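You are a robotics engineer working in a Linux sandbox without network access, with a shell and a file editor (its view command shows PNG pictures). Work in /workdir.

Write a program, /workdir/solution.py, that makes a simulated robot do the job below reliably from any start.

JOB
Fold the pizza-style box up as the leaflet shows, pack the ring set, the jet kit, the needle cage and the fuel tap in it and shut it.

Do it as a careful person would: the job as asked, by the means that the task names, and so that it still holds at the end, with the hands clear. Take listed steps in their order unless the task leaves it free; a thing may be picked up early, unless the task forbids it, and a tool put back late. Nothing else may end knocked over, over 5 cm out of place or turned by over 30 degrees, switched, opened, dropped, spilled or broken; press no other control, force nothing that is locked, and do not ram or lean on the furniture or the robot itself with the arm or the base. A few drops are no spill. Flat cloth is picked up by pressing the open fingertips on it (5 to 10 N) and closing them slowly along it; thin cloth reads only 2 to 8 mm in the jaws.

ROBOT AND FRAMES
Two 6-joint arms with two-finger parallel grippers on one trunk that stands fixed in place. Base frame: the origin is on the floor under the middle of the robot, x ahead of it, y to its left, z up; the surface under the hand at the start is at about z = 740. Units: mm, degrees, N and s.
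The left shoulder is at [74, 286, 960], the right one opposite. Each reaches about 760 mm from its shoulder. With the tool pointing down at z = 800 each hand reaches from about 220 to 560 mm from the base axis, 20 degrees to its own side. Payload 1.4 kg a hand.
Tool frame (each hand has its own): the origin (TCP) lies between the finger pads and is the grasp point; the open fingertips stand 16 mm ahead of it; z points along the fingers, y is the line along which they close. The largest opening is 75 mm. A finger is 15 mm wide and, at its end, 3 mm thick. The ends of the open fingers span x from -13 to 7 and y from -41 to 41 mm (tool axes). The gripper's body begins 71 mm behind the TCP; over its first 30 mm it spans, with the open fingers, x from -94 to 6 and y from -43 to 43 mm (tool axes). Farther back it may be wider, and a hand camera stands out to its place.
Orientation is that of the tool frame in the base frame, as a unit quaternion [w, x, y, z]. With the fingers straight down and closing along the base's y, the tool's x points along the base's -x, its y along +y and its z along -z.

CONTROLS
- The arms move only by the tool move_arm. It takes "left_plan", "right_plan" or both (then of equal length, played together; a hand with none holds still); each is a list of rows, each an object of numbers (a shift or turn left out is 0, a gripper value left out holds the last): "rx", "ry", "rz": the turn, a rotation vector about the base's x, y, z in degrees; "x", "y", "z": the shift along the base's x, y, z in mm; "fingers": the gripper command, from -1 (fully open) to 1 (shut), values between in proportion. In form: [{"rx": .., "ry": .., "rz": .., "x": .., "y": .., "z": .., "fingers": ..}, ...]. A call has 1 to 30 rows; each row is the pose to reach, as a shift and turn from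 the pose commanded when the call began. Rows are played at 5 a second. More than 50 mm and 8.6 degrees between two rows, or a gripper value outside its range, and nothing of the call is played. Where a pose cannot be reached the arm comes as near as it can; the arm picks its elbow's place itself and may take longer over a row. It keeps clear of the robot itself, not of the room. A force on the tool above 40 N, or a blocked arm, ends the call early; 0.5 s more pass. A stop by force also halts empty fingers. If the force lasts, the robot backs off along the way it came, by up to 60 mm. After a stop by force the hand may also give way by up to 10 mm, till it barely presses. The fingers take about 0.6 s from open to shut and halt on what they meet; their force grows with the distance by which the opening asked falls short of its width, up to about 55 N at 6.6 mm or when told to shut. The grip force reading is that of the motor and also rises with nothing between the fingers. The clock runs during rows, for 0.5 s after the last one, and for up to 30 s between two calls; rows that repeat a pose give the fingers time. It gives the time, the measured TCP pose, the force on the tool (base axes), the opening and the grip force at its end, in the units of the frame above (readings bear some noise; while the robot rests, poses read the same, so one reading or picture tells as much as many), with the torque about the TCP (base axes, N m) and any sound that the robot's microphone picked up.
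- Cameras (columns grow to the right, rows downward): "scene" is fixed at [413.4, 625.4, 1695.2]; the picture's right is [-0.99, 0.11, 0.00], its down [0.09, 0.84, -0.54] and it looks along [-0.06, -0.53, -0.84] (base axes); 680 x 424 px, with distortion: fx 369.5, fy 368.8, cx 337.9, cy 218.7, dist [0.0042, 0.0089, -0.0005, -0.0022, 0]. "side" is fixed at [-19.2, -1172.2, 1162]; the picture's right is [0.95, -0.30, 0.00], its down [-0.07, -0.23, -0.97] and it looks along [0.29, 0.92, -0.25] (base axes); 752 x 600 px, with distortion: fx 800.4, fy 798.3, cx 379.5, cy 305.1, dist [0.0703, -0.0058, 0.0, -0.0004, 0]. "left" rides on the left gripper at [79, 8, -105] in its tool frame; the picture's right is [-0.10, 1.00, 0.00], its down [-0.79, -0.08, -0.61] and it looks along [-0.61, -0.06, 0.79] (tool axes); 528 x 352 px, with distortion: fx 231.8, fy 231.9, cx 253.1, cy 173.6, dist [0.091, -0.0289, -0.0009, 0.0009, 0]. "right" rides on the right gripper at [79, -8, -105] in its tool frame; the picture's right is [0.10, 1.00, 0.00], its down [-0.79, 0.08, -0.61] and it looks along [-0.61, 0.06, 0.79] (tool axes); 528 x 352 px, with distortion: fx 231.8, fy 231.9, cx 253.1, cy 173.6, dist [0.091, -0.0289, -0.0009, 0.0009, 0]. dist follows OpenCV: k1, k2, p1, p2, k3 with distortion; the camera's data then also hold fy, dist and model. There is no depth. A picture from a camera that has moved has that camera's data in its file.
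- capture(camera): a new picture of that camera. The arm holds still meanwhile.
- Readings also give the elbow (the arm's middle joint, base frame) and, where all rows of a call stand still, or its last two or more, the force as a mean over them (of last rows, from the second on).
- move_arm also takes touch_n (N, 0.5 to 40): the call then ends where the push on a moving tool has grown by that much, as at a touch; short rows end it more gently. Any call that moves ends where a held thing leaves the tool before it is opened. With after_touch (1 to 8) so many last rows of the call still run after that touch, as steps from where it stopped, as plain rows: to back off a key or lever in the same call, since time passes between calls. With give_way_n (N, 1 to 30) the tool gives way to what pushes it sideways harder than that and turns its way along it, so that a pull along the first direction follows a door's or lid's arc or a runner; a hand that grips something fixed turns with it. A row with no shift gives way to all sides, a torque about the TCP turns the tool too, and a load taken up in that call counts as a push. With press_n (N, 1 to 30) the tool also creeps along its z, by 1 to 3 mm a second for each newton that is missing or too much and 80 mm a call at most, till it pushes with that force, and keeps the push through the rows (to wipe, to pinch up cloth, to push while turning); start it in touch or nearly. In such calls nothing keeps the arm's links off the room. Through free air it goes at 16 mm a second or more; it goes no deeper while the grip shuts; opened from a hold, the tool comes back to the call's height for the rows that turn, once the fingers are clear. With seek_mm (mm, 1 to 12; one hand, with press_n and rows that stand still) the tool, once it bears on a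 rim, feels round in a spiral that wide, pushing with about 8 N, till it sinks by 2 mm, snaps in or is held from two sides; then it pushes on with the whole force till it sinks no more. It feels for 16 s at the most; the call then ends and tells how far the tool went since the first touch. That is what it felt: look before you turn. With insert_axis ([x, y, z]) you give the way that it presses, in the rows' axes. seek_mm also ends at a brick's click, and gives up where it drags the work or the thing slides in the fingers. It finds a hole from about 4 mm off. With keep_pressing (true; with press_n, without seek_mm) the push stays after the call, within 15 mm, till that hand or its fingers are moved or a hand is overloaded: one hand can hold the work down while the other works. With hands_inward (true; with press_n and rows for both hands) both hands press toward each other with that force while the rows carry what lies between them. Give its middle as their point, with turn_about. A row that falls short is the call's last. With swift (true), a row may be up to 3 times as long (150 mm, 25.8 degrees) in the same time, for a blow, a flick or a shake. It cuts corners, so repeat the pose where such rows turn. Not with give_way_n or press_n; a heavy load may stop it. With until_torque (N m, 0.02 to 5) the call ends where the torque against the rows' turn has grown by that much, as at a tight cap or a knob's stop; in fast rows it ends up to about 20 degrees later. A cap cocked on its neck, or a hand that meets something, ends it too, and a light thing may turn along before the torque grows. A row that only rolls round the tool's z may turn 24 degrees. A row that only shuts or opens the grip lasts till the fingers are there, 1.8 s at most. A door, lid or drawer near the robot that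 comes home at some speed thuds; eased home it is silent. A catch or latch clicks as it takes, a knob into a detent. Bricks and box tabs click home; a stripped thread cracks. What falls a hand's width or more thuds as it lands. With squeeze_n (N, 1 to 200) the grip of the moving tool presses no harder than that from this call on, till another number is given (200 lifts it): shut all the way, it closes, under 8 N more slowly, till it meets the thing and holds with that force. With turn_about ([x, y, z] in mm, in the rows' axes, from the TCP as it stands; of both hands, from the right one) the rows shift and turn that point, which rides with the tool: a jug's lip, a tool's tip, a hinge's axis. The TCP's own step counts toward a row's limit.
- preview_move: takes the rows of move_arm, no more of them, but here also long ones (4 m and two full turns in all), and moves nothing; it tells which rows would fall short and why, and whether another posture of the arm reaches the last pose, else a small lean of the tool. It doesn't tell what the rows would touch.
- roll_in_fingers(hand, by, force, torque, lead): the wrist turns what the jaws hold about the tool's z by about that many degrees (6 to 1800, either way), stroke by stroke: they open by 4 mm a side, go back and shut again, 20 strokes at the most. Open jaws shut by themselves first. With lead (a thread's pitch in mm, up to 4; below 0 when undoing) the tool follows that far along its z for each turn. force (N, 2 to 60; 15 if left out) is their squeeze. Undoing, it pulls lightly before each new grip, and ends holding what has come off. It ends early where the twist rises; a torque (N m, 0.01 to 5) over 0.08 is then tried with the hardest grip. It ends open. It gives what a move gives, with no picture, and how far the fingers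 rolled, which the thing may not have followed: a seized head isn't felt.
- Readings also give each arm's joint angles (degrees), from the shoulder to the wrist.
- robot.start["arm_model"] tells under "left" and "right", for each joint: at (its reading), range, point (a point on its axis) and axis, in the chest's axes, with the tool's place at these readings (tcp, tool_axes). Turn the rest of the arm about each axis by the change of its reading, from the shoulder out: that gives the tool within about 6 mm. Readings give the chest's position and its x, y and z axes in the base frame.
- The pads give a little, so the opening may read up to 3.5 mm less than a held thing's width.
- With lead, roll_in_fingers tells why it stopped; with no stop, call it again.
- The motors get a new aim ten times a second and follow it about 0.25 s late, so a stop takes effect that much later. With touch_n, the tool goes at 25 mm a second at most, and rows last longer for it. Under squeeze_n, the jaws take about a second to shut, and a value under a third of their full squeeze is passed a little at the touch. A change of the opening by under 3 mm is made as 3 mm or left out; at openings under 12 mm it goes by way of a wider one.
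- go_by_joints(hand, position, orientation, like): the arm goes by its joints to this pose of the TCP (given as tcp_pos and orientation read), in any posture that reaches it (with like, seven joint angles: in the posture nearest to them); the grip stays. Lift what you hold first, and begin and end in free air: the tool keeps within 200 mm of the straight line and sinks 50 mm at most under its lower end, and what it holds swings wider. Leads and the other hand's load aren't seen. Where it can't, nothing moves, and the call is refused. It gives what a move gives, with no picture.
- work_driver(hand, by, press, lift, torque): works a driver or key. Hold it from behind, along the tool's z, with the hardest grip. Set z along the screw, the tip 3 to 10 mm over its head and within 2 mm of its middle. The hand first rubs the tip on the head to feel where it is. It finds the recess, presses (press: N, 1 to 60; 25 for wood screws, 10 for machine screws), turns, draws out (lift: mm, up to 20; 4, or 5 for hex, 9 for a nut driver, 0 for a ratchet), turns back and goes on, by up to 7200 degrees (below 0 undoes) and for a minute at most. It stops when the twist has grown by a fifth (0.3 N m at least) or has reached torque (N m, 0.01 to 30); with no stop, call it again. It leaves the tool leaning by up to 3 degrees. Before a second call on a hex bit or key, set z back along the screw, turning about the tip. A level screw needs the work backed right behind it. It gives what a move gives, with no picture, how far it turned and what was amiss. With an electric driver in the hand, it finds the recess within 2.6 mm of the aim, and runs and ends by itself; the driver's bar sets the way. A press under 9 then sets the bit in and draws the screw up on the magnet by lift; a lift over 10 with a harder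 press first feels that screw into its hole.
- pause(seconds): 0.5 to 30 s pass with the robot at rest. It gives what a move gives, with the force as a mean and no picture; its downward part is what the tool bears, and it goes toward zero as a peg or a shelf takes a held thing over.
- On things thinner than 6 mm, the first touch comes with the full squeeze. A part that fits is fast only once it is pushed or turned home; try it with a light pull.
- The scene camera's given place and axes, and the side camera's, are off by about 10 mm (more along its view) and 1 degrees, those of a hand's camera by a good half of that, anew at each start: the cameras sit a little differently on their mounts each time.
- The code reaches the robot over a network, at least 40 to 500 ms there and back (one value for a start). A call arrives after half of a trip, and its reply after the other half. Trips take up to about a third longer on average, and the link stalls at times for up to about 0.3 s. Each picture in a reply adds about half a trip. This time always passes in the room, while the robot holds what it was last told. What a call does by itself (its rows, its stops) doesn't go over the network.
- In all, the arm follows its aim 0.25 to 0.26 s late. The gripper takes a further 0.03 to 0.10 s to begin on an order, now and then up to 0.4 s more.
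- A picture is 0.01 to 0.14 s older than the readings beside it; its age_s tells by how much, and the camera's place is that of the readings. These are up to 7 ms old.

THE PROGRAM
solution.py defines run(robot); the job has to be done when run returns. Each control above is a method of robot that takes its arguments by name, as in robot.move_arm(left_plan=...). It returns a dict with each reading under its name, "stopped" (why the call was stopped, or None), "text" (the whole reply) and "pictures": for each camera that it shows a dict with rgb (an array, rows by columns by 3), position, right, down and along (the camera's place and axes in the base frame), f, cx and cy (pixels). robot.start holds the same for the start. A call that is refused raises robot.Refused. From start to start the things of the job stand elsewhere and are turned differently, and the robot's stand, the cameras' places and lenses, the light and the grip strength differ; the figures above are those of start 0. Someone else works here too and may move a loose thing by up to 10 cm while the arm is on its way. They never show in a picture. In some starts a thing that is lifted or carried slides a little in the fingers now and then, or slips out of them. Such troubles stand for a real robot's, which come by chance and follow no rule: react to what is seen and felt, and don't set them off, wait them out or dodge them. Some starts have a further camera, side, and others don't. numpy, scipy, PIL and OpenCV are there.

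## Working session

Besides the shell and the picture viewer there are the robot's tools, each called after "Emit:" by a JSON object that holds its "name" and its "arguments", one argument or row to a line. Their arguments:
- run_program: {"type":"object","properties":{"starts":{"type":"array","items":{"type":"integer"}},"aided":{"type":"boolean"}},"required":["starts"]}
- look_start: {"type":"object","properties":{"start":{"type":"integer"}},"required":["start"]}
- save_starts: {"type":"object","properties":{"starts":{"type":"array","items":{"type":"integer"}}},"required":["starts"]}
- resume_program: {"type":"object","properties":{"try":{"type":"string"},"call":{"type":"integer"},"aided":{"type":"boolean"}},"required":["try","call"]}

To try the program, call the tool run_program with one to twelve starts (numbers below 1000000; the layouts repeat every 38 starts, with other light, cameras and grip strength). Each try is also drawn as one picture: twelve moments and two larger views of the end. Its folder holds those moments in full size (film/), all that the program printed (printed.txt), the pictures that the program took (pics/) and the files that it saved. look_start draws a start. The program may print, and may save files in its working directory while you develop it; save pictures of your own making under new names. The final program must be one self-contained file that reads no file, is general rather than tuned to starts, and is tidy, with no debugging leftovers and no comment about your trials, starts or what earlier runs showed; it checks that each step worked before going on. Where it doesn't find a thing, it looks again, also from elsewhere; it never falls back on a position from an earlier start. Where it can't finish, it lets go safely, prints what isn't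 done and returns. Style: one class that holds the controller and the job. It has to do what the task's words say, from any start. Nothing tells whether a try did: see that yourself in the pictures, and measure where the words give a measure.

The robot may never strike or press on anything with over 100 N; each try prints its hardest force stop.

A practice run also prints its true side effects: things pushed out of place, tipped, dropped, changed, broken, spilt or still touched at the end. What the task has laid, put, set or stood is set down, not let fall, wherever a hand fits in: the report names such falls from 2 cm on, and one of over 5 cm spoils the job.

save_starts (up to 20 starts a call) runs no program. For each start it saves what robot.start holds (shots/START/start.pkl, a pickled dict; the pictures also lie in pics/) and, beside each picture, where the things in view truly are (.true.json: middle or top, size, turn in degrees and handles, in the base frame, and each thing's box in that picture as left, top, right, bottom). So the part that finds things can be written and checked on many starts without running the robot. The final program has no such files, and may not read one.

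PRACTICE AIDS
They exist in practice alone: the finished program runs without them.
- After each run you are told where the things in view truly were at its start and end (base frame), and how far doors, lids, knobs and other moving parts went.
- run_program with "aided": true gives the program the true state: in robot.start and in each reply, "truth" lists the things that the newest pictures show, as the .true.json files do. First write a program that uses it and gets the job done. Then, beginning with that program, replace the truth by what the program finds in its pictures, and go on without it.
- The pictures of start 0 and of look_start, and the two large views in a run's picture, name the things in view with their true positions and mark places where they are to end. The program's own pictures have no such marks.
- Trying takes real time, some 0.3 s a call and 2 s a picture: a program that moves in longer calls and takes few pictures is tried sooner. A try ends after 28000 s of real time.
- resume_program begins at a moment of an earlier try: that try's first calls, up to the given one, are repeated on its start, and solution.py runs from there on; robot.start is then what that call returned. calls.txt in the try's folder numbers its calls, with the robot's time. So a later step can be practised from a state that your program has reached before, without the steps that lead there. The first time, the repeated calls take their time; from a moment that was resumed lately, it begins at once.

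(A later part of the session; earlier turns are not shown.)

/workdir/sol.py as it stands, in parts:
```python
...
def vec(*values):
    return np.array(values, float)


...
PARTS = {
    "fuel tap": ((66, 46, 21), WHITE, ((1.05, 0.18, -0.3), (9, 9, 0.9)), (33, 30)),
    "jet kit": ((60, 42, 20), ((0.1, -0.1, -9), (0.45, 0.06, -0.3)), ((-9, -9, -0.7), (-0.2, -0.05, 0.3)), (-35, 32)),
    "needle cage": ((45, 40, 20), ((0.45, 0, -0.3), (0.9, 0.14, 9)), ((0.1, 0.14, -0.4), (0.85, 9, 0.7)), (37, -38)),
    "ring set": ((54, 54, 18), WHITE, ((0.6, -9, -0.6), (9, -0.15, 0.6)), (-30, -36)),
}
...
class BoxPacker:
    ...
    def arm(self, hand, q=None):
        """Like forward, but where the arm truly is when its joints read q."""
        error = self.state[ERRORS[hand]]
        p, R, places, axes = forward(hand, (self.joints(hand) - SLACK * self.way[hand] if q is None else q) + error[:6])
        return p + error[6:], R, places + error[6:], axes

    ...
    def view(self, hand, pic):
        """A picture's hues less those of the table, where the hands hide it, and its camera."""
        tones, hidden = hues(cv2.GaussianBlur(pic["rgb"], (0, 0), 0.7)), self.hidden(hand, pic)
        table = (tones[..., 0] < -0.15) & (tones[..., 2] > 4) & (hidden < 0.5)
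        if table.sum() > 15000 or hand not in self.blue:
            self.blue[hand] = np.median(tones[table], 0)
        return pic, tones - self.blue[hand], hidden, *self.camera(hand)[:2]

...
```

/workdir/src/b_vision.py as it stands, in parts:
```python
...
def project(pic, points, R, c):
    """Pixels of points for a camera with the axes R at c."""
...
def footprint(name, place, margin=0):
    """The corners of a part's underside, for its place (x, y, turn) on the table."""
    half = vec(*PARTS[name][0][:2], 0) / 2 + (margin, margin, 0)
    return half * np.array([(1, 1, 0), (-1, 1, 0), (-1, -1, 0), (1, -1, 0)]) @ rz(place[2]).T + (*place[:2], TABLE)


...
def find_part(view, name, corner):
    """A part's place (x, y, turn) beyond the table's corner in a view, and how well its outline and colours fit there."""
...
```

```bash
cd /workdir; awk '/from 67 to 68/{f=1} f' runs/063_start3/log.txt | cut -c1-220 | head -30; echo; awk '/from 26 to 40/{f=1} f' runs/063_start5/log.txt | cut -c1-220 | head -24
```

```text
GO right side style (52, -2.4, 0, (0.18, 0.3)) lean 0 from 67 to 68
choose reach the right side 46 17.4 right -1 10 60 40
93 220s travel r:[73 -59 35] e[-2 -1 -1] a[0 1 0] F[0 1 2] w75/0 D8 | 295 -72 4
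94 look r 47/90 d [1. -0. 1.] |
95 225s fold_flat r:[35 -59 22] e[-1 1 0] a[0 0 0] F[3 0 21] w56/0 D0 | RS=111 ["right hand out of reach, approached as far as the arm can: row 17 (row 17: the arm would meet the robot's body; short by 3.0 mm an"]
96 226s fold_flat r:[36 -58 23] e[0 1 0] a[0 0 0] F[3 1 23] w58/0 D0 | RS=109 ["right hand out of reach, approached as far as the arm can: row 1 (row 1: the arm would meet the robot's body; short by 24.0 mm and"]
97 look r 42/78 d [7. -2. 11.] |
GO right side style (14, -3, 0, (0.18, 0.3)) lean 10 from 68 to 109
MARK fold_sides call 97 226s 12:29:12 [294. -72. 4.] LS=73 RS=109
choose move the box 44 37.4 right right side 1
98 229s travel r:[-15 -89 23] e[-90 -64 -66] a[-13 20 11] F[1 -5 13] w34/0 D6 | 203 -96 -3 t22 LS=73 RS=58 RFE=-2
99 look r 12/103 d [9. 3. -1.] | 198 -100 1 t25
101 232s slide r:[78 -60 73] e[-16 -1 -3] a[0 3 0] F[-1 -1 -4] w29/0 D15 | 212 -165 50 t58 RS=50 RFE=-4 BW=-2
102 look r 1/143 d [0. -0. 0.] | t59
END FAIL move the box

GO right side style (52, -2.4, 0, (0.18, 0.3)) lean 0 from 26 to 40
choose reach the right side 56 20.3 left -1 0 0 40
61 122s fold_flat l:[84 -2 16] e[-8 -2 -4] a[0 2 0] F[3 -2 16] w65/2 D24 | RS=46
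62 125s fold_flat l:[54 -4 19] e[0 1 0] a[0 0 0] F[3 0 21] w34/0 D0 | RS=111 ["left hand out of reach, approached as far as the arm can: row 8 (row 8: the arm would meet the robot's body; short by 5.0 mm and 1"]
63 126s fold_flat l:[55 -5 21] e[0 -1 0] a[0 0 0] F[3 -1 18] w36/0 D0 | RS=108 ["left hand out of reach, approached as far as the arm can: row 1 (row 1: the arm would meet the robot's body; short by 15.0 mm and "]
64 look l 20/41 d [7. 0. 3.] |
GO right side style (14, -3, 0, (0.18, 0.3)) lean 0 from 40 to 109
choose move the box 48 37.4 left right side 1
65 129s travel l:[-2 18 48] e[-77 19 -42] a[3 17 -4] F[-5 -2 1] w34/1 D5 | 168 265 -25 RS=58
66 look l 35/152 d [-5. 0. -0.] |
68 132s slide l:[96 10 102] e[-1 1 -1] a[0 1 0] F[-1 1 -3] w29/0 D10 | 163 267 -25
69 look l 38/166 d [2. 0. -1.] |
choose move the box 43 36.8 left right side 1
70 134s travel l:[102 4 82] e[-7 1 -3] a[0 1 0] F[0 -2 2] w34/0 D5 |
71 look l 38/146 d [-1. -0. -0.] |
72 136s take_wall l:[103 3 49] e[-6 0 -1] a[0 1 0] F[0 1 3] w34/0 D7 |
74 142s slide l:[396 -149 56] e[0 1 3] a[0 0 0] F[-10 3 4] w2/27 D18 | 357 -55 9 RS=75
76 146s slide l:[97 2 114] e[1 0 3] a[-1 0 0] F[-1 1 -3] w30/0 D17 | 352 -55 9 RS=58
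77 look l 141/172 d [-4. 1. -2.] |
choose move the box 28 36.9 left right side 1
78 148s travel l:[108 2 83] e[-2 -1 -3] a[0 1 0] F[10 -8 -1] w34/0 D14 |
79 look l 130/163 d [0. -2. 0.] |
80 150s take_wall l:[111 0 53] e[2 -3 3] a[-1 0 0] F[-3 3 2] w34/0 D9 |
82 154s slide l:[118 -1 58] e[-1 2 1] a[-1 0 0] F[-6 4 3] w2/27 D15 | 370 -54 10 RS=75
```

```bash
cd /workdir; awk '/MARK turn_front_ears/{f=1} f' runs/063_start8/log.txt | cut -c1-200 | head -60
```

```text
MARK turn_front_ears call 128 288s 12:31:46 [365. -56. 10.] LS=74 RS=75 LFE=73 RFE=73
choose reach the wall top 3 14.1 right 1 -10 20 40
129 290s let_go l:[-41 165 61] e[3 -5 2] a[-1 -1 0] F[-1 0 -3] w0/41 D9 |
130 292s travel r:[-20 -161 32] e[-3 0 -4] a[0 0 0] F[-1 2 2] w74/0 D4 |
131 look r 74/88 d [-0. 3. 1.] |
132 296s fold_flat r:[-22 -161 17] e[-4 -1 -3] a[1 1 0] F[-1 -8 22] w66/8 D48 | 366 -58 10
133 299s fold_flat r:[-22 -139 33] e[-4 1 -5] a[-1 0 -1] F[-2 -13 17] w55/5 D69 | WT=12 IW=44
134 302s fold_flat r:[-17 -162 44] e[0 -2 -2] a[-1 0 0] F[7 1 -3] w74/0 D8 | 365 -56 10 WT=2 IW=17
135 look r 68/85 d [-0. 2. 0.] |
GO wall top style (52, -2.4, 4, (0.2, 0.3, 0.4)) lean -10 from 0 to 19
choose reach the wall top 3 16.8 right 1 -10 20 40
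136 306s fold_flat r:[-19 -157 17] e[-2 0 -3] a[1 0 0] F[2 -2 23] w67/12 D49 |
137 309s fold_flat r:[-19 -138 29] e[-2 -1 -7] a[-1 0 -1] F[-1 -3 21] w46/5 D55 | 364 -50 9 WT=5 IW=60
138 312s fold_flat r:[-18 -159 51] e[0 -2 -1] a[-1 0 -1] F[6 1 -2] w75/0 D7 | WT=1 IW=29
139 look r 48/78 d [-2. 0. -0.] |
GO wall top style (52, -2.4, 0, (0.18, 0.3)) lean -10 from 19 to 30
choose reach the front wall with both hands 9 45.6 (1, 0, 60) 67
140 316s travel l:[-49 116 34] e[-5 2 -1] a[0 1 0] F[-4 6 1] w0/40 D5 |
141 319s hold_down l:[-44 116 16] e[1 2 -3] a[0 0 0] F[0 -2 17] w0/40 D37 |
142 322s travel r:[-61 -233 32] e[-2 -2 -3] a[0 1 0] F[-1 1 3] w0/42 D5 |
143 look r 90/233 d [-5. -0. -4.] |
144 323s roll_over r:[-60 -212 16] e[-1 1 -2] a[0 0 1] F[-1 -1 4] w0/42 D7 |
145 325s roll_over r:[-59 -192 18] e[0 -1 -3] a[-1 0 0] F[4 -4 -3] w0/41 D9 |
146 326s roll_over r:[-55 -167 75] e[4 -2 -6] a[-1 -1 0] F[5 -7 -3] w0/41 D16 | t3 LS=72 FW=15 WT=8 IW=48 BW=3
147 327s roll_over r:[-61 -137 88] e[1 -1 -2] a[-1 0 0] F[4 -5 -2] w38/0 D6 | FW=25 WT=10 IW=56 BW=0
148 328s roll_over r:[-60 -106 82] e[1 -5 -4] a[-1 0 0] F[6 -6 0] w38/1 D8 | FW=35 WT=15 IW=84
149 330s roll_over r:[-60 -100 71] e[0 -18 5] a[-3 0 -1] F[1 -10 14] w43/1 D24 | LS=74 FW=27 IW=101
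150 332s roll_over r:[-61 -88 35] e[-2 -3 -5] a[-1 0 0] F[-5 -3 4] w28/0 D4 | LFE=82 RFE=82 FW=9 WT=10 IW=150
151 333s roll_over r:[-61 -88 35] e[-2 -3 -5] a[-1 0 0] F[1 2 1] w28/0 D7 |
152 335s seat_front r:[-56 -88 46] e[2 -1 1] a[0 0 0] F[-8 -1 2] w15/0 D4 | LS=72 FW=13 WT=8 IW=142
153 337s seat_front r:[-58 -86 36] e[0 1 1] a[0 0 0] F[0 0 5] w15/0 D12 | FW=11 IW=154
154 341s seat_front r:[-79 -86 32] e[-1 1 0] a[0 0 0] F[-1 0 3] w4/2 D0 | LS=70 LFE=88 FW=-0 WT=5 IW=134 ['stopped in row 8 (right hand): the held thing left the tool; the commanded pose is now the me
155 343s seat_front r:[-80 -90 27] e[-23 -3 -7] a[0 6 -1] F[-1 3 26] w10/0 D54 | LFE=82 WT=4 IW=138
156 346s seat_front r:[-80 -91 26] e[-23 -4 -8] a[-1 6 0] F[-4 -1 28] w10/0 D55 | LS=66 IW=136
157 350s seat_front r:[-80 -91 26] e[-23 -4 -8] a[-1 6 1] F[-4 2 26] w11/0 D56 | 366 -50 10 LS=65 WT=6
158 351s seat_front r:[-58 -88 34] e[-1 -1 -1] a[0 0 0] F[-2 1 -2] w30/0 D17 | 375 -49 14 LFE=80 FW=4 WT=4 IW=115
159 353s roll_over r:[-57 -97 106] e[2 0 -3] a[0 -1 0] F[7 0 1] w34/0 D4 | LFE=73 FW=6 IW=87
160 look r 91/157 d [0. -1. -1.] |
choose reach the front wall with both hands 9 49.0 (1, 0, 52) 65
161 359s travel r:[-54 -185 32] e[-3 -2 -3] a[0 0 0] F[0 0 3] w0/38 D7 |
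162 look r 93/176 d [3. 1. 3.] |
163 360s roll_over r:[-54 -161 17] e[-3 4 -1] a[0 1 1] F[3 -4 -1] w0/38 D4 |
164 362s roll_over r:[-50 -146 17] e[-1 0 -3] a[-1 0 0] F[5 -4 -3] w0/39 D10 | 375 -36 15 RFE=73 FW=8
165 363s roll_over r:[-47 -163 82] e[3 3 2] a[0 -1 0] F[4 -3 -2] w0/38 D8 |
166 364s roll_over r:[-54 -132 85] e[-1 7 1] a[1 0 1] F[6 -4 -2] w39/0 D5 |
167 366s roll_over r:[-55 -102 80] e[-4 6 -3] a[0 0 0] F[6 -3 -1] w39/0 D5 | FW=10 IW=107
168 367s roll_over r:[-50 -91 64] e[-2 1 -1] a[0 0 0] F[6 -2 -1] w43/0 D4 | FW=6 IW=127
169 369s roll_over r:[-53 -83 37] e[-1 2 -3] a[0 0 0] F[-6 -2 3] w28/0 D9 | LFE=76 RFE=79 FW=2 WT=6 IW=148
170 370s roll_over r:[-53 -88 38] e[-1 -2 -2] a[-1 0 0] F[-3 0 0] w28/0 D7 | RFE=77 IW=144
171 372s seat_front r:[-46 -86 45] e[3 1 1] a[0 -1 0] F[-8 0 2] w16/1 D5 | 374 -33 15 LFE=78 FW=5 IW=140
172 373s seat_front r:[-50 -86 41] e[0 1 7] a[0 0 0] F[1 0 5] w16/0 D18 | LFE=75 FW=1 IW=143
173 376s seat_front r:[-72 -82 30] e[-22 5 -4] a[1 6 -2] F[-3 1 28] w10/0 D67 | 372 -37 15 LS=55 LFE=80 RFE=80 WT=4 IW=134
174 379s seat_front r:[-71 -84 31] e[-21 3 -3] a[1 6 0] F[-3 2 27] w10/0 D67 | 372 -39 16 LS=57 RFE=83
175 382s seat_front r:[-72 -84 31] e[-23 3 -4] a[1 6 0] F[-3 1 27] w11/0 D69 | RFE=85
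176 386s seat_front r:[-75 -84 30] e[-25 3 -4] a[0 6 -1] F[1 4 27] w10/0 D68 |
177 388s seat_front r:[-53 -86 39] e[-4 1 5] a[0 1 0] F[0 1 -1] w30/0 D19 | 377 -41 19 LFE=74 RFE=73 FW=3 IW=114
178 389s roll_over r:[-52 -96 111] e[-1 0 1] a[0 0 0] F[7 3 0] w34/0 D7 | FW=6 IW=88
179 look r 99/166 d [-0. -0. -2.] |
choose reach the front wall with both hands 7 49.0 (1, 0, 52) 60
180 395s travel r:[-54 -185 33] e[-2 -2 -2] a[0 0 0] F[0 0 2] w0/37 D8 |
```

```bash
cd /workdir; for s in 1 2 5 12 30; do echo "== $s"; awk '/MARK turn_front_ears/{f=1} /seat_front/{exit} f' runs/063_start$s/log.txt | grep -E "WT=|IW=|FW=" | cut -c1-150 | head -19; done
```

```text
== 1
114 292s fold_flat r:[-10 -138 26] e[-10 4 -12] a[1 2 -1] F[0 -7 19] w51/5 D61 | 386 -74 5 WT=12 IW=36
115 295s fold_flat r:[0 -162 46] e[0 -2 0] a[0 0 0] F[6 1 -3] w75/0 D6 | 385 -70 5 WT=2 IW=13 BW=-0
118 302s fold_flat r:[-10 -133 25] e[-10 3 -12] a[2 2 0] F[0 -1 22] w52/6 D56 | WT=12 IW=55
119 305s fold_flat r:[0 -158 54] e[0 -1 1] a[0 0 0] F[6 2 -3] w75/0 D5 | 383 -68 5 WT=2 IW=23
127 320s roll_over r:[-44 -168 79] e[4 -2 0] a[0 -2 0] F[5 -7 -3] w0/42 D12 | t3 RS=74 FW=19 WT=10 IW=42 BW=3
128 322s roll_over r:[-52 -137 86] e[0 0 0] a[0 -1 0] F[5 -5 -2] w38/0 D4 | RS=72 FW=52 WT=12 IW=47 BW=0
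129 323s roll_over r:[-51 -98 89] e[0 4 4] a[2 0 1] F[5 -4 1] w39/0 D6 | LS=70 LFE=84 RFE=85 FW=77
130 324s roll_over r:[-50 -77 73] e[1 12 13] a[5 -1 1] F[0 -1 10] w44/4 D30 | LS=72 LFE=106 RFE=105 FW=94 IW=54
131 326s roll_over r:[-52 -65 76] e[-2 20 35] a[7 1 1] F[-9 -7 33] w28/0 D52 | LS=74 LFE=114 RFE=115 FW=97 WT=16 IW=56
132 328s roll_over r:[-54 -66 73] e[-4 19 32] a[6 1 2] F[-5 -3 37] w28/0 D58 | IW=58
133 330s roll_over r:[-50 -83 74] e[1 5 8] a[2 -1 0] F[0 1 7] w32/1 D14 | LFE=102 RFE=100 FW=92 WT=15 IW=54
134 333s roll_over r:[-52 -67 75] e[-1 18 34] a[6 1 1] F[-9 -6 34] w27/1 D50 | LS=76 LFE=105 RFE=104 FW=94 IW=64
135 334s roll_over r:[-54 -69 71] e[-4 16 30] a[5 1 1] F[-3 -3 37] w27/1 D62 | IW=69
136 336s roll_over r:[-50 -85 73] e[1 4 6] a[2 -1 1] F[0 0 5] w32/1 D12 | LFE=93 RFE=91 FW=90 IW=63
137 339s roll_over r:[-52 -69 71] e[-1 16 30] a[5 1 1] F[-8 -5 30] w26/0 D46 | LS=79 LFE=96 RFE=96 FW=92 WT=12 IW=81
138 340s roll_over r:[-55 -71 66] e[-4 14 25] a[4 1 1] F[-4 -1 37] w26/1 D63 | IW=87
139 343s roll_over r:[-50 -88 70] e[1 1 4] a[1 0 0] F[0 0 6] w32/0 D10 | LFE=89 RFE=89 FW=86 IW=75
140 345s roll_over r:[-52 -69 70] e[-1 16 29] a[5 1 2] F[-9 -6 29] w26/0 D45 | LFE=96 RFE=96 FW=92 IW=83
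141 346s roll_over r:[-55 -71 65] e[-4 15 24] a[4 1 1] F[-2 -3 37] w27/0 D67 | LS=80 IW=90
== 2
128 311s fold_flat r:[-5 -142 28] e[-5 -1 -10] a[0 1 -1] F[2 -4 19] w51/5 D65 | WT=17 IW=32
129 314s fold_flat r:[1 -163 46] e[1 -3 -1] a[-1 0 0] F[5 2 -2] w75/0 D6 | 386 -76 5 WT=3 IW=10
132 321s fold_flat r:[-6 -134 27] e[-6 5 -10] a[2 1 -1] F[0 -2 23] w54/5 D63 | WT=15 IW=49
133 324s fold_flat r:[1 -162 48] e[1 -3 -2] a[-1 0 0] F[6 1 -2] w75/0 D7 | 385 -74 5 WT=4 IW=20
141 339s roll_over r:[-48 -167 74] e[2 -5 -7] a[-2 -1 0] F[5 -6 -3] w0/42 D18 | t3 FW=19 WT=12 IW=35 BW=3
142 340s roll_over r:[-52 -133 90] e[0 -1 -1] a[-1 -1 0] F[5 -5 -2] w38/0 D5 | t1 LS=73 LFE=77 RFE=76 FW=58 IW=37
143 341s roll_over r:[-52 -98 88] e[-1 2 2] a[1 0 0] F[6 -4 0] w38/1 D2 | LS=71 LFE=86 RFE=86 FW=81 BW=0
144 342s roll_over r:[-52 -79 73] e[-2 9 12] a[4 0 0] F[1 -1 9] w43/1 D26 | LS=74 LFE=104 RFE=105 FW=94 WT=16 IW=47
145 345s roll_over r:[-53 -68 77] e[-2 17 37] a[6 2 0] F[-2 -4 28] w26/0 D49 | LFE=112 RFE=112 FW=96 WT=18 IW=55
146 346s roll_over r:[-56 -69 73] e[-4 16 33] a[6 2 0] F[2 -1 31] w26/1 D53 | LS=76 IW=59
147 348s roll_over r:[-52 -84 72] e[-1 4 6] a[2 0 0] F[0 1 6] w32/1 D13 | LFE=99 RFE=99 FW=92 WT=16 IW=55
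148 350s roll_over r:[-53 -71 76] e[-2 14 36] a[5 2 0] F[-2 -5 29] w26/0 D47 | LFE=101 RFE=101 WT=14 IW=66
149 352s roll_over r:[-56 -72 70] e[-5 13 30] a[4 2 0] F[2 -2 32] w26/0 D52 | LS=78 IW=74
150 354s roll_over r:[-52 -87 71] e[-1 1 5] a[1 0 0] F[0 1 6] w32/0 D11 | LFE=89 RFE=89 FW=88 IW=63
151 356s roll_over r:[-53 -73 71] e[-1 12 31] a[4 1 0] F[-3 -4 26] w29/0 D41 | LFE=92 RFE=92 FW=91 IW=84
152 357s roll_over r:[-56 -75 64] e[-5 11 25] a[3 2 0] F[1 -3 31] w29/0 D50 | LS=80 IW=92
153 360s roll_over r:[-52 -87 67] e[0 1 2] a[0 0 0] F[-1 0 4] w32/0 D8 | LS=78 LFE=89 RFE=89 FW=88 IW=76
154 362s roll_over r:[-53 -73 68] e[-1 12 28] a[4 2 0] F[-3 -3 23] w26/0 D39 | LS=80 LFE=92 RFE=92 FW=91 WT=11 IW=93
155 364s roll_over r:[-55 -75 61] e[-4 10 21] a[3 2 0] F[3 0 30] w26/0 D53 | LS=82 WT=17 IW=100
== 5
163 339s fold_flat r:[-23 -144 31] e[-4 -2 -5] a[-2 0 -1] F[-1 -8 21] w50/6 D94 | 405 -13 5 WT=22 IW=25
164 342s fold_flat r:[-19 -162 46] e[1 -2 1] a[0 0 0] F[7 3 -2] w75/0 D7 | WT=8 IW=7
167 349s fold_flat r:[-19 -134 32] e[0 3 -4] a[0 -1 -1] F[-1 -2 23] w54/4 D83 | WT=25 IW=48
168 352s fold_flat r:[-18 -161 52] e[2 -3 1] a[0 0 0] F[8 3 -2] w75/0 D6 | 405 -10 5 WT=9 IW=20
193 400s roll_over r:[-55 -167 81] e[2 -2 1] a[0 0 0] F[3 -5 -1] w0/41 D10 | 366 -53 9 t10 FW=6 WT=14 IW=25 BW=4 LID=6
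194 401s roll_over r:[-56 -147 83] e[3 -10 -2] a[-2 -1 -1] F[4 -8 -2] w38/0 D14 | 364 -47 9 t18 FW=10 LID=14
195 402s roll_over r:[-66 -95 84] e[-5 0 -2] a[0 1 1] F[5 -3 -2] w39/0 D4 | 361 -32 9 t32 RBE=2 FW=4 WT=11 IW=20 BW=2 LID=30
197 406s roll_over r:[-56 -92 39] e[3 -7 -2] a[0 0 -1] F[-5 -7 3] w28/0 D12 | 361 -28 9 t35 FW=36 WT=23 LID=33 ['the right forearm leant on something,
198 407s roll_over r:[-57 -94 37] e[1 -9 -3] a[-1 0 -2] F[6 -2 0] w28/0 D18 | t35 FW=39
== 12
154 374s fold_flat r:[-8 -139 30] e[-8 1 -8] a[0 1 -1] F[0 -2 22] w55/6 D61 | WT=12 IW=41
155 377s fold_flat r:[-2 -161 46] e[-2 -1 0] a[-1 0 0] F[6 2 -2] w75/0 D7 | 371 -48 8 WT=2 IW=16
158 384s fold_flat r:[-6 -132 29] e[-6 4 -8] a[1 1 -1] F[0 0 24] w54/6 D61 | WT=9 IW=65
159 387s fold_flat r:[-1 -159 53] e[-1 -2 0] a[-1 0 0] F[6 1 -2] w75/0 D6 | 370 -45 8 WT=2 IW=30
167 403s roll_over r:[-46 -166 77] e[4 -1 -3] a[-1 -1 0] F[5 -5 -3] w0/42 D13 | t3 FW=16 WT=9 IW=50 BW=3
168 405s roll_over r:[-52 -137 86] e[1 -1 -2] a[-1 0 0] F[4 -6 -1] w38/0 D5 | 367 -44 7 FW=25 IW=56 BW=0
169 407s roll_over r:[-52 -106 83] e[1 -4 -2] a[-1 0 0] F[5 -6 1] w38/1 D7 | LS=68 FW=35 WT=15 IW=85
170 408s roll_over r:[-52 -93 58] e[0 -10 -7] a[-4 0 0] F[0 -5 4] w43/1 D11 | LS=72 LFE=86 RFE=86 FW=20 WT=13 IW=134
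171 410s roll_over r:[-54 -85 36] e[-3 0 -3] a[0 0 0] F[-5 -3 3] w28/0 D7 | LFE=82 RFE=82 FW=9 WT=10 IW=151
== 30
146 325s fold_flat r:[-2 -139 34] e[-2 0 -4] a[0 0 -1] F[-2 -8 25] w56/7 D77 | WT=10 IW=47
147 328s fold_flat r:[0 -163 47] e[0 -3 1] a[0 0 0] F[5 1 -2] w75/0 D6 | WT=1 IW=19
150 334s fold_flat r:[-3 -137 32] e[-3 0 -4] a[-1 0 -1] F[-3 -3 23] w49/6 D67 | 365 -56 10 WT=4 IW=68
151 337s fold_flat r:[1 -159 53] e[1 -2 0] a[0 0 0] F[5 2 -2] w75/0 D6 | 364 -54 9 WT=1 IW=32
159 351s roll_over r:[-49 -167 75] e[2 -3 -5] a[-1 -1 1] F[6 -6 -3] w0/42 D16 | t3 LS=72 FW=15 WT=8 IW=52 BW=3
160 352s roll_over r:[-54 -138 89] e[-2 -3 0] a[-1 0 0] F[4 -5 0] w38/1 D7 | t1 FW=24 WT=9 IW=59 BW=1
161 354s roll_over r:[-53 -102 83] e[-2 -3 -2] a[-1 0 0] F[6 -5 0] w38/0 D6 | FW=38 WT=14 IW=92
162 355s roll_over r:[-51 -95 80] e[-2 -12 15] a[-1 1 -2] F[2 -11 21] w42/0 D31 | LFE=80 RFE=78 IW=98
163 357s roll_over r:[-55 -90 36] e[-3 -5 -3] a[-1 1 1] F[-4 -5 3] w28/0 D8 | LS=77 LFE=85 RFE=85 FW=16 WT=10 IW=154
```

```bash
cd /workdir; awk '/^155 /{f=1} f' runs/063_start2/log.txt | cut -c1-185 | head -100 | grep -v "choose" | awk 'NR<=48 || NR>70' | head -75
```

```text
155 364s roll_over r:[-55 -75 61] e[-4 10 21] a[3 2 0] F[3 0 30] w26/0 D53 | LS=82 WT=17 IW=100
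156 366s roll_over r:[-52 -90 65] e[-1 -2 0] a[0 0 0] F[-1 0 5] w32/1 D6 | LS=79 LFE=88 RFE=88 FW=82 WT=12 IW=86
157 368s roll_over r:[-53 -71 68] e[-1 14 28] a[5 1 0] F[-4 -3 24] w28/5 D39 | LS=82 LFE=100 RFE=100 FW=92 WT=11 IW=91
158 369s roll_over r:[-56 -72 62] e[-5 13 22] a[4 2 0] F[1 0 32] w28/4 D53 | IW=94
159 372s roll_over r:[-52 -91 66] e[-1 -3 1] a[0 0 0] F[-1 0 4] w32/1 D7 | LS=79 LFE=87 RFE=87 FW=81 WT=13 IW=85
160 374s roll_over r:[-53 -71 69] e[-2 14 29] a[5 1 0] F[-3 -3 24] w28/5 D40 | LS=82 LFE=102 RFE=102 FW=92 WT=11 IW=89
161 375s roll_over r:[-56 -72 64] e[-5 13 24] a[4 2 0] F[3 -1 31] w28/3 D55 | IW=91
162 377s roll_over r:[-52 -90 66] e[-1 -2 0] a[0 0 0] F[-1 1 5] w33/1 D7 | LS=79 LFE=87 RFE=87 FW=81 WT=12 IW=86
163 380s roll_over r:[-52 -97 110] e[-1 0 0] a[0 0 0] F[-5 -3 0] w32/0 D3 | LS=76 LFE=81 RFE=80 FW=62 WT=8 IW=62
164 look r 77/110 d [-2. -8. -4.] |
165 385s travel r:[-58 -160 89] e[1 -3 -4] a[0 0 0] F[0 0 2] w48/0 D5 | LFE=77 FW=52 IW=56
166 look r 81/199 d [4. 2. 2.] |
167 387s roll_over r:[-59 -139 73] e[0 1 -2] a[0 1 0] F[0 -1 3] w48/0 D6 | RFE=77 IW=59
168 388s roll_over r:[-59 -115 72] e[0 -1 -1] a[0 0 0] F[6 -4 -2] w48/0 D3 | LS=73 LFE=81 RFE=81 FW=66 IW=67
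169 389s roll_over r:[-58 -98 68] e[1 0 -1] a[0 0 0] F[5 -4 -1] w44/0 D1 | LFE=85 RFE=85 FW=76 WT=10 IW=72
170 391s roll_over r:[-58 -89 68] e[2 0 3] a[0 -1 0] F[5 -3 2] w42/2 D6 | LFE=94 RFE=95 FW=83
171 392s roll_over r:[-59 -83 64] e[2 2 4] a[1 0 -1] F[1 -4 10] w42/3 D19 | LFE=104 RFE=105 FW=90 WT=9
172 394s roll_over r:[-59 -72 72] e[1 13 32] a[5 1 0] F[-3 -4 27] w26/0 D43 | LS=76 LFE=114 RFE=114 FW=96 WT=13 IW=69
173 395s roll_over r:[-61 -73 70] e[-2 12 30] a[4 2 0] F[3 -2 31] w26/0 D48 | WT=14
174 397s roll_over r:[-60 -90 66] e[0 -2 1] a[-1 0 0] F[2 -1 4] w32/1 D11 | LFE=93 RFE=94 FW=86 WT=11 IW=75
175 400s roll_over r:[-59 -74 70] e[0 11 30] a[4 1 0] F[-3 -4 24] w26/0 D41 | LS=78 LFE=103 RFE=104 FW=93 IW=77
176 401s roll_over r:[-62 -75 68] e[-3 10 28] a[3 2 0] F[1 -3 29] w26/0 D50 | WT=13
177 404s roll_over r:[-60 -91 67] e[-1 -3 1] a[-1 0 0] F[1 0 5] w32/0 D11 | LFE=88 RFE=88 FW=85 WT=11 IW=75
178 405s roll_over r:[-60 -76 69] e[-1 10 29] a[4 1 0] F[-3 -3 24] w28/1 D38 | LFE=97 RFE=97 FW=92 IW=84
179 407s roll_over r:[-64 -76 64] e[-4 9 24] a[3 2 0] F[2 -3 31] w28/0 D49 | LS=80 IW=89
180 409s roll_over r:[-61 -92 65] e[-1 -4 -1] a[-1 0 0] F[0 0 4] w32/2 D10 | LS=78 LFE=88 RFE=88 FW=84 IW=81
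181 412s roll_over r:[-61 -76 68] e[-2 9 28] a[3 1 0] F[-3 -4 23] w27/3 D38 | LS=80 LFE=98 RFE=98 FW=92 IW=86
182 413s roll_over r:[-64 -77 62] e[-5 8 22] a[3 2 0] F[2 0 32] w26/3 D51 | IW=91
183 416s roll_over r:[-61 -93 62] e[-2 -5 -4] a[-1 0 0] F[1 0 2] w30/3 D9 | LFE=88 RFE=88 FW=82
184 418s roll_over r:[-61 -76 65] e[-2 9 25] a[3 1 0] F[-4 -3 22] w27/0 D35 | LS=82 LFE=100 RFE=100 FW=92
185 419s roll_over r:[-64 -77 61] e[-5 8 21] a[3 2 0] F[2 -2 30] w27/0 D51 | WT=13 IW=94
186 421s roll_over r:[-62 -92 62] e[-3 -4 -4] a[-2 0 0] F[-1 1 3] w32/3 D8 | LS=80 LFE=88 RFE=88 FW=81 IW=89
187 423s roll_over r:[-62 -75 64] e[-2 10 24] a[4 2 0] F[-3 -3 21] w29/8 D34 | LS=83 LFE=100 RFE=100 FW=92 WT=10 IW=95
188 425s roll_over r:[-64 -79 51] e[-5 6 11] a[2 1 0] F[1 -1 13] w27/1 D41 | LS=84 LFE=91 RFE=91 WT=22 IW=114
189 428s seat_front r:[-59 -82 45] e[0 1 0] a[0 0 0] F[-1 0 1] w15/8 D0 | t1 LS=87 WT=41 IW=123 ['stopped in row 6 (right hand): the held thing left the tool; the commanded pose is now 
190 429s seat_front r:[-60 -84 41] e[-2 3 7] a[1 1 0] F[2 2 6] w15/6 D18 |
191 432s seat_front r:[-71 -88 31] e[-14 -1 -3] a[0 3 0] F[2 2 28] w12/6 D63 | 382 -77 4 FW=90 WT=70 IW=106
192 436s seat_front r:[-71 -89 30] e[-14 -2 -5] a[0 3 0] F[-2 1 27] w12/1 D57 | LS=89 WT=86 IW=95 ['heard: click, click']
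193 438s seat_front r:[-55 -91 33] e[3 -4 -1] a[-1 0 0] F[0 0 -3] w30/0 D16 | 382 -75 4 IW=93
194 440s roll_over r:[-59 -97 109] e[0 -1 0] a[0 -1 0] F[4 1 0] w34/0 D4 |
195 look r 55/98 d [-2. 0. -1.] |
MARK fold_front call 195 440s 12:37:44 [382. -75. 4.] LS=89 RS=76 LFE=90 RFE=90 FW=89 WT=86 IW=93
196 442s let_go l:[-40 110 60] e[4 -4 0] a[-1 -1 0] F[0 2 -2] w0/40 D13 |
197 444s travel r:[-104 -321 194] e[1 -3 3] a[0 0 -1] F[4 -3 2] w34/0 D9 | RS=89
198 447s travel l:[-90 26 88] e[-2 2 -2] a[0 0 0] F[-5 10 -1] w34/0 D5 |
199 look l 39/58 d [3. 3. -3.] |
200 449s take_wall l:[-85 23 55] e[2 -2 -1] a[-1 0 1] F[0 0 3] w34/0 D13 |
202 455s slide l:[-67 204 52] e[-2 3 -1] a[0 1 0] F[-1 -1 5] w2/29 D7 | 383 95 -4
229 510s turn_ear l:[51 90 51] e[1 -1 0] a[0 0 0] F[0 -1 3] w34/0 D13 |
231 517s turn_ear l:[58 59 48] e[-20 8 -3] a[2 1 -9] F[4 1 1] w4/32 D29 | 385 88 4 RBE=144 WT=84 IW=96
232 520s turn_ear l:[52 84 50] e[2 -1 -1] a[0 0 0] F[-10 2 0] w2/26 D6 | 392 91 -2 RBE=95
233 522s turn_ear l:[54 85 107] e[3 0 2] a[0 0 0] F[3 -1 -3] w26/0 D13 | RBE=85
234 look l 82/141 d [-0. 1. -1.] |
235 524s travel l:[52 91 83] e[2 0 -2] a[0 0 0] F[0 1 2] w34/0 D12 |
236 look l 74/121 d [0. 0. 0.] |
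237 526s turn_ear l:[51 90 51] e[1 -1 0] a[0 0 0] F[1 0 2] w34/0 D13 |
239 532s turn_ear l:[62 59 49] e[-17 8 -2] a[2 1 -9] F[6 0 -1] w3/34 D26 | 387 90 2 RBE=148 WT=82
240 535s turn_ear l:[52 84 50] e[3 -2 -1] a[0 0 0] F[-12 3 0] w2/26 D7 | 394 90 -2 RBE=95
241 537s turn_ear l:[53 85 107] e[1 1 2] a[0 0 0] F[-1 0 -3] w26/0 D14 | RBE=85
242 look l 89/145 d [-1. -0. 0.] |
243 540s travel l:[48 91 85] e[-2 -1 0] a[0 1 0] F[0 1 2] w34/0 D12 |
244 look l 78/123 d [0. -0. 0.] |
245 542s turn_ear l:[50 93 50] e[1 1 -1] a[0 0 0] F[-2 0 2] w34/0 D12 |
247 548s turn_ear l:[60 60 48] e[-18 8 -2] a[2 1 -8] F[6 0 -1] w3/34 D28 | 387 91 3 RBE=148 IW=98
248 551s turn_ear l:[50 84 50] e[1 -1 -2] a[0 0 0] F[-12 3 1] w2/26 D5 | 394 91 -3 RBE=95 WT=81
249 553s turn_ear l:[54 85 106] e[3 1 1] a[0 0 0] F[-1 0 -3] w26/0 D14 | RBE=85
250 look l 80/142 d [0. -0. -0.] |
END FAIL turn in the right back ear
```

```bash
cd /workdir; cut -c1-170 runs/063_start4/log.txt | grep -v "^start" | tail -42; echo; cut -c1-170 runs/063_start15/log.txt | tail -24
```

```text
3 look r 187/248 d [0. 4. 2.] |
4 6s spread l:[0 -24 207] e[1 2 -1] a[0 0 0] F[-8 8 -4] w75/0 D7 r:[-58 -363 188] e[4 -1 -4] a[0 0 0] F[-9 0 -2] w75/0 D6 |
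6 look l 162/213 d [4. 6. 1.] |
6 look r 191/221 d [-1. -3. -1.] |
MARK survey call 6 6s 12:21:04 [392. 143. 14.]
choose ring set 23 17.8 0 10 54 [-228. -555. 19.]
7 13s travel r:[-187 -393 74] e[1 3 1] a[0 0 0] F[1 1 3] w75/0 D8 |
sight ring set [318.1 -278.9 36. ] 0.86
9 15s move_part r:[-185 -394 50] e[-1 1 1] a[0 0 -1] F[-1 -1 3] w75/0 D7 |
10 17s move_part r:[-180 -394 18] e[0 -1 0] a[0 0 0] F[0 -2 3] w75/0 D7 |
12 24s carry r:[-227 -557 51] e[0 -2 0] a[0 0 0] F[-3 5 1] w53/22 D3 | ring[310 -454 782 57 1]
13 25s set_down r:[-226 -556 47] e[2 -1 -1] a[0 0 0] F[0 0 3] w53/22 D9 | ring[311 -453 777 58 1]
14 27s set_down r:[-229 -553 19] e[0 1 1] a[0 0 0] F[1 0 4] w53/22 D8 | ring[308 -451 750 58 1]
16 31s set_down r:[-225 -555 94] e[3 -1 0] a[0 -1 0] F[-1 0 -3] w64/0 D10 |
choose fuel tap 22 16.6 0 10 46 [-163. -480. 19.]
17 34s travel r:[28 -375 71] e[-1 10 -3] a[1 0 1] F[-3 0 1] w75/0 D11 |
sight fuel tap [529.5 -215.8 23. ] 0.8
19 36s move_part r:[37 -379 48] e[2 4 0] a[0 0 0] F[-10 0 1] w75/0 D8 |
20 38s move_part r:[42 -385 19] e[3 1 0] a[0 0 0] F[-10 0 2] w75/0 D9 |
22 44s carry r:[-162 -482 50] e[1 -2 -1] a[0 0 0] F[6 -2 -3] w46/23 D6 | fuel[351 -365 782 168 1]
23 46s set_down r:[-162 -480 46] e[0 0 0] a[0 0 0] F[0 -1 2] w46/23 D9 | fuel[350 -364 778 168 1]
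24 48s set_down r:[-164 -479 19] e[-1 1 2] a[0 0 0] F[0 1 6] w46/23 D9 | fuel[348 -363 751 168 1]
26 52s set_down r:[-161 -479 96] e[2 0 2] a[0 -1 0] F[0 0 -4] w56/0 D9 |
choose needle cage 14 14.4 180 -10 40 [-150. -561. 19.]
27 55s travel r:[-176 -188 73] e[1 0 0] a[0 -1 0] F[1 -1 4] w75/0 D8 |
sight needle cage [257.4 -83.4 58.5] 0.94
choose needle cage 14 15.3 0 0 40 [-151. -560. 18.]
29 60s travel r:[-189 -189 71] e[0 -1 -2] a[0 0 0] F[-1 -1 2] w75/0 D5 |
sight needle cage [261.2 -77.5 153. ] 0.84
choose needle cage 14 14.4 180 -10 40 [-150. -561. 19.]
31 65s travel r:[-174 -187 73] e[1 0 0] a[0 0 0] F[-1 2 2] w75/0 D7 |
sight needle cage [257.2 -83.4 58.5] 0.93
choose needle cage 14 15.3 0 0 40 [-151. -560. 18.]
33 70s travel r:[-188 -190 71] e[1 -1 -2] a[0 0 0] F[0 -1 3] w75/0 D6 |
sight needle cage [261.2 -78.4 150. ] 0.83
choose needle cage 14 14.7 0 20 40 [-152. -559. 19.]
35 75s travel r:[-163 -198 69] e[1 1 -2] a[0 0 0] F[-1 2 2] w75/0 D6 |
sight needle cage [254.1 -81.7 60. ] 0.77
choose needle cage 14 15.3 0 0 40 [-151. -560. 18.]
37 80s travel r:[-190 -185 72] e[2 1 -1] a[0 0 0] F[0 -1 2] w75/0 D8 |
sight needle cage [261.5 -77.7 151.5] 0.84
END FAIL pick up the needle cage

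23 40s set_down r:[-139 -531 42] e[-2 1 -2] a[0 1 0] F[4 -3 4] w46/25 D15 | fuel[641 -389 770 -8 1]
24 41s set_down r:[-131 -536 22] e[5 -3 4] a[-1 -1 0] F[0 0 2] w46/24 D23 | fuel[651 -391 750 -8 0] jet [571 -411 750 0 0]
26 45s set_down r:[-127 -535 103] e[3 0 5] a[-1 -1 0] F[-2 1 -4] w55/0 D17 |
choose needle cage 23 9.5 0 30 40 [-119. -458. 19.]
27 48s travel r:[-257 -215 66] e[0 1 -1] a[0 0 0] F[0 1 4] w74/0 D8 | need[451 -216 750 43 0]
sight needle cage [451.9 -213.6 41.5] 0.72
choose needle cage 24 9.5 0 30 40 [-119. -458. 19.]
29 51s travel r:[-273 -304 65] e[-1 -2 -1] a[0 0 0] F[0 0 4] w74/0 D7 | need[453 -225 750 43 0]
sight needle cage [457.6 -212.3 137.5] 0.69
choose needle cage 25 9.6 180 30 40 [-119. -458. 19.]
31 55s travel r:[-245 -262 67] e[1 1 0] a[0 0 0] F[1 -2 3] w74/0 D9 |
sight needle cage [453.4 -220.5 44.5] 0.86
choose needle cage 24 9.6 0 30 40 [-119. -458. 19.]
33 60s travel r:[-273 -311 65] e[-1 0 -2] a[0 0 0] F[1 1 2] w74/0 D6 |
sight needle cage [456.2 -216.1 136. ] 0.68
35 62s travel r:[-276 -283 150] e[1 0 0] a[0 0 0] F[-8 1 -1] w74/0 D2 |
sight needle cage [453. -220. 43.] 0.9
choose needle cage 24 9.5 0 30 40 [-119. -458. 19.]
37 65s travel r:[-274 -310 67] e[-1 0 0] a[0 0 0] F[1 0 4] w74/0 D7 |
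sight needle cage [457. -214.6 137. ] 0.7
choose needle cage 25 9.5 180 30 40 [-119. -458. 19.]
39 70s travel r:[-247 -264 68] e[1 1 1] a[0 0 0] F[0 0 3] w74/0 D10 |
sight needle cage [452.8 -220.6 41.5] 0.87
END FAIL pick up the needle cage
```

```bash
cd /workdir; cat > t_part.py <<'E'
import sys,pickle
from dev import *
class R0:
    Refused=Exception
def load(f):
    d=pickle.load(open(f,'rb')); r=R0(); r.start=d['reply']; s=BoxPacker(r); s.__dict__.update(d['me']); s.reply=d['reply']; return s,d
if __name__=='__main__':
    ims=[]
    for f in sys.argv[2:]:
        s,d=load(f); v=s.view('right',d['pic']); name=sys.argv[1]; pl,sc=find_part(v,name,s.table); t=d['known'][name]
        print(f,pl,round(sc,2),t['centre'],t['yaw'],t['size'])
        im=cv2.resize(d['pic']['rgb'],None,fx=3,fy=3,interpolation=cv2.INTER_CUBIC); foot=footprint(name,pl)
        for P in (foot,foot+(0,0,PARTS[name][0][2])):
            u=project(d['pic'],P,v[3],v[4]); cv2.polylines(im,[((u+.5)*3).astype(np.int32)],True,(255,0,0),1)
        c=((u.mean(0)+.5)*3).astype(int); c=np.clip(c,220,(1584-220,1056-220)); ims.append(im[c[1]-220:c[1]+220,c[0]-220:c[0]+220,::-1])
    cv2.imwrite('v/m.png',np.hstack(ims))
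E
python3 t_part.py "needle cage" runs/063_start4/look028.pkl runs/063_start4/look030.pkl runs/063_start15/look030.pkl
```

```text
runs/063_start4/look028.pkl [257.4 -83.4  58.5] 0.94 [257.0, -86.0, 750.0] 60.0 [45.0, 40.0, 20.0]
runs/063_start4/look030.pkl [261.2 -77.5 153. ] 0.84 [257.0, -86.0, 750.0] 60.0 [45.0, 40.0, 20.0]
runs/063_start15/look030.pkl [ 457.6 -212.3  137.5] 0.69 [453.0, -225.0, 750.0] 43.0 [45.0, 40.0, 20.0]
```

View /workdir/v/m.png

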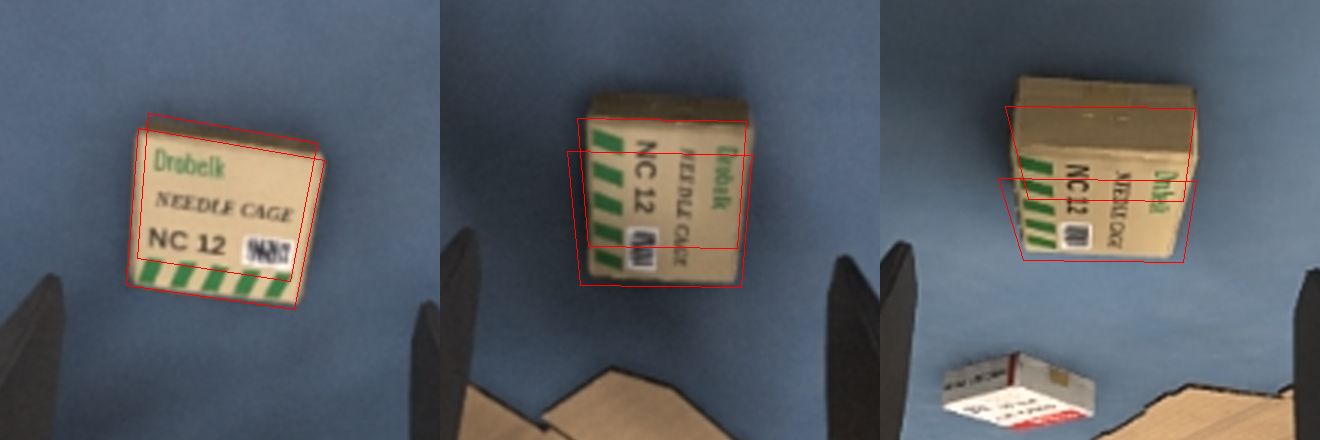

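```bash
cd /workdir; cat > t_part2.py <<'E'
import glob
from t_part import *
import sol
fs=[f for f in sorted(glob.glob('runs/063_start*/look*.pkl'))]
S=[]
for f in fs:
    s,d=load(f)
    if d['tag']!='sight': continue
    p=s.arm('right')[0]; name=min(PARTS,key=lambda n:np.linalg.norm(vec(*d['known'][n]['centre'][:2])-p[:2]) if n in d['known'] else 999)
    S.append((f,s,s.view('right',d['pic']),name,d['known'][name]))
def ev(only=None):
    E={n:[] for n in PARTS}
    for f,s,v,name,t in S:
        if only and name!=only: continue
        pl,sc=find_part(v,name,s.table); per=90 if name=='ring set' else 180
        E[name].append((np.linalg.norm(pl[:2]-t['centre'][:2]),abs((pl[2]-t['yaw']+per/2)%per-per/2),sc))
    for n,e in E.items():
        if e: e=np.array(e); print(n,len(e),'pos',np.sort(e[:,0])[::-1][:6].round(),np.median(e[:,0]).round(1),'ang',np.sort(e[:,1])[::-1][:8].round(),'score',(np.sort(e[:,2])[:5]*100).round())
ev()
for lo in (-0.7,-1.1):
    a=PARTS['needle cage']; PARTS['needle cage']=(a[0],((0.45,0,lo),(0.95,0.16,9)),*a[2:]); print(lo); ev('needle cage')
E
OMP_NUM_THREADS=1 python3 t_part2.py
```

```text
Traceback (most recent call last):
  File "/workdir/t_part2.py", line 19, in <module>
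    ev()
    ~~^^
  File "/workdir/t_part2.py", line 16, in ev
    E[name].append((np.linalg.norm(pl[:2]-t['centre'][:2]),abs((pl[2]-t['yaw']+per/2)%per-per/2),sc))
                                   ~~^^^^
TypeError: 'NoneType' object is not subscriptable
```

```bash
cd /workdir; sed -i "s/; per=90 if name=='ring set' else 180/; per=90 if name=='ring set' else 180\n        if pl is None or sc<.4: print('none',f,name,sc); continue/" t_part2.py; OMP_NUM_THREADS=1 python3 t_part2.py
```

```text
none runs/063_start12/look018.pkl ring set 0.3960671147314991
none runs/063_start3/look008.pkl jet kit 0
fuel tap 9 pos [6. 6. 6. 5. 5. 4.] 5.1 ang [6. 1. 0. 0. 0. 0. 0. 0.] score [67. 68. 73. 76. 80.]
jet kit 11 pos [13.  8.  7.  6.  6.  5.] 5.4 ang [2. 2. 1. 1. 0. 0. 0. 0.] score [49. 78. 79. 79. 79.]
needle cage 22 pos [14. 14. 12. 11. 11.  9.] 5.1 ang [90. 88. 87. 87. 86. 86.  2.  2.] score [68. 69. 70. 72. 77.]
ring set 15 pos [9. 9. 9. 8. 8. 7.] 6.0 ang [2. 2. 2. 2. 1. 1. 1. 1.] score [75. 75. 76. 76. 79.]
-0.7
needle cage 22 pos [12. 11. 11.  8.  7.  7.] 5.2 ang [2. 2. 2. 2. 2. 2. 2. 2.] score [82. 87. 87. 87. 87.]
-1.1
needle cage 22 pos [12. 11. 11.  8.  7.  6.] 5.2 ang [2. 2. 2. 2. 2. 2. 2. 2.] score [82. 87. 87. 87. 87.]
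```

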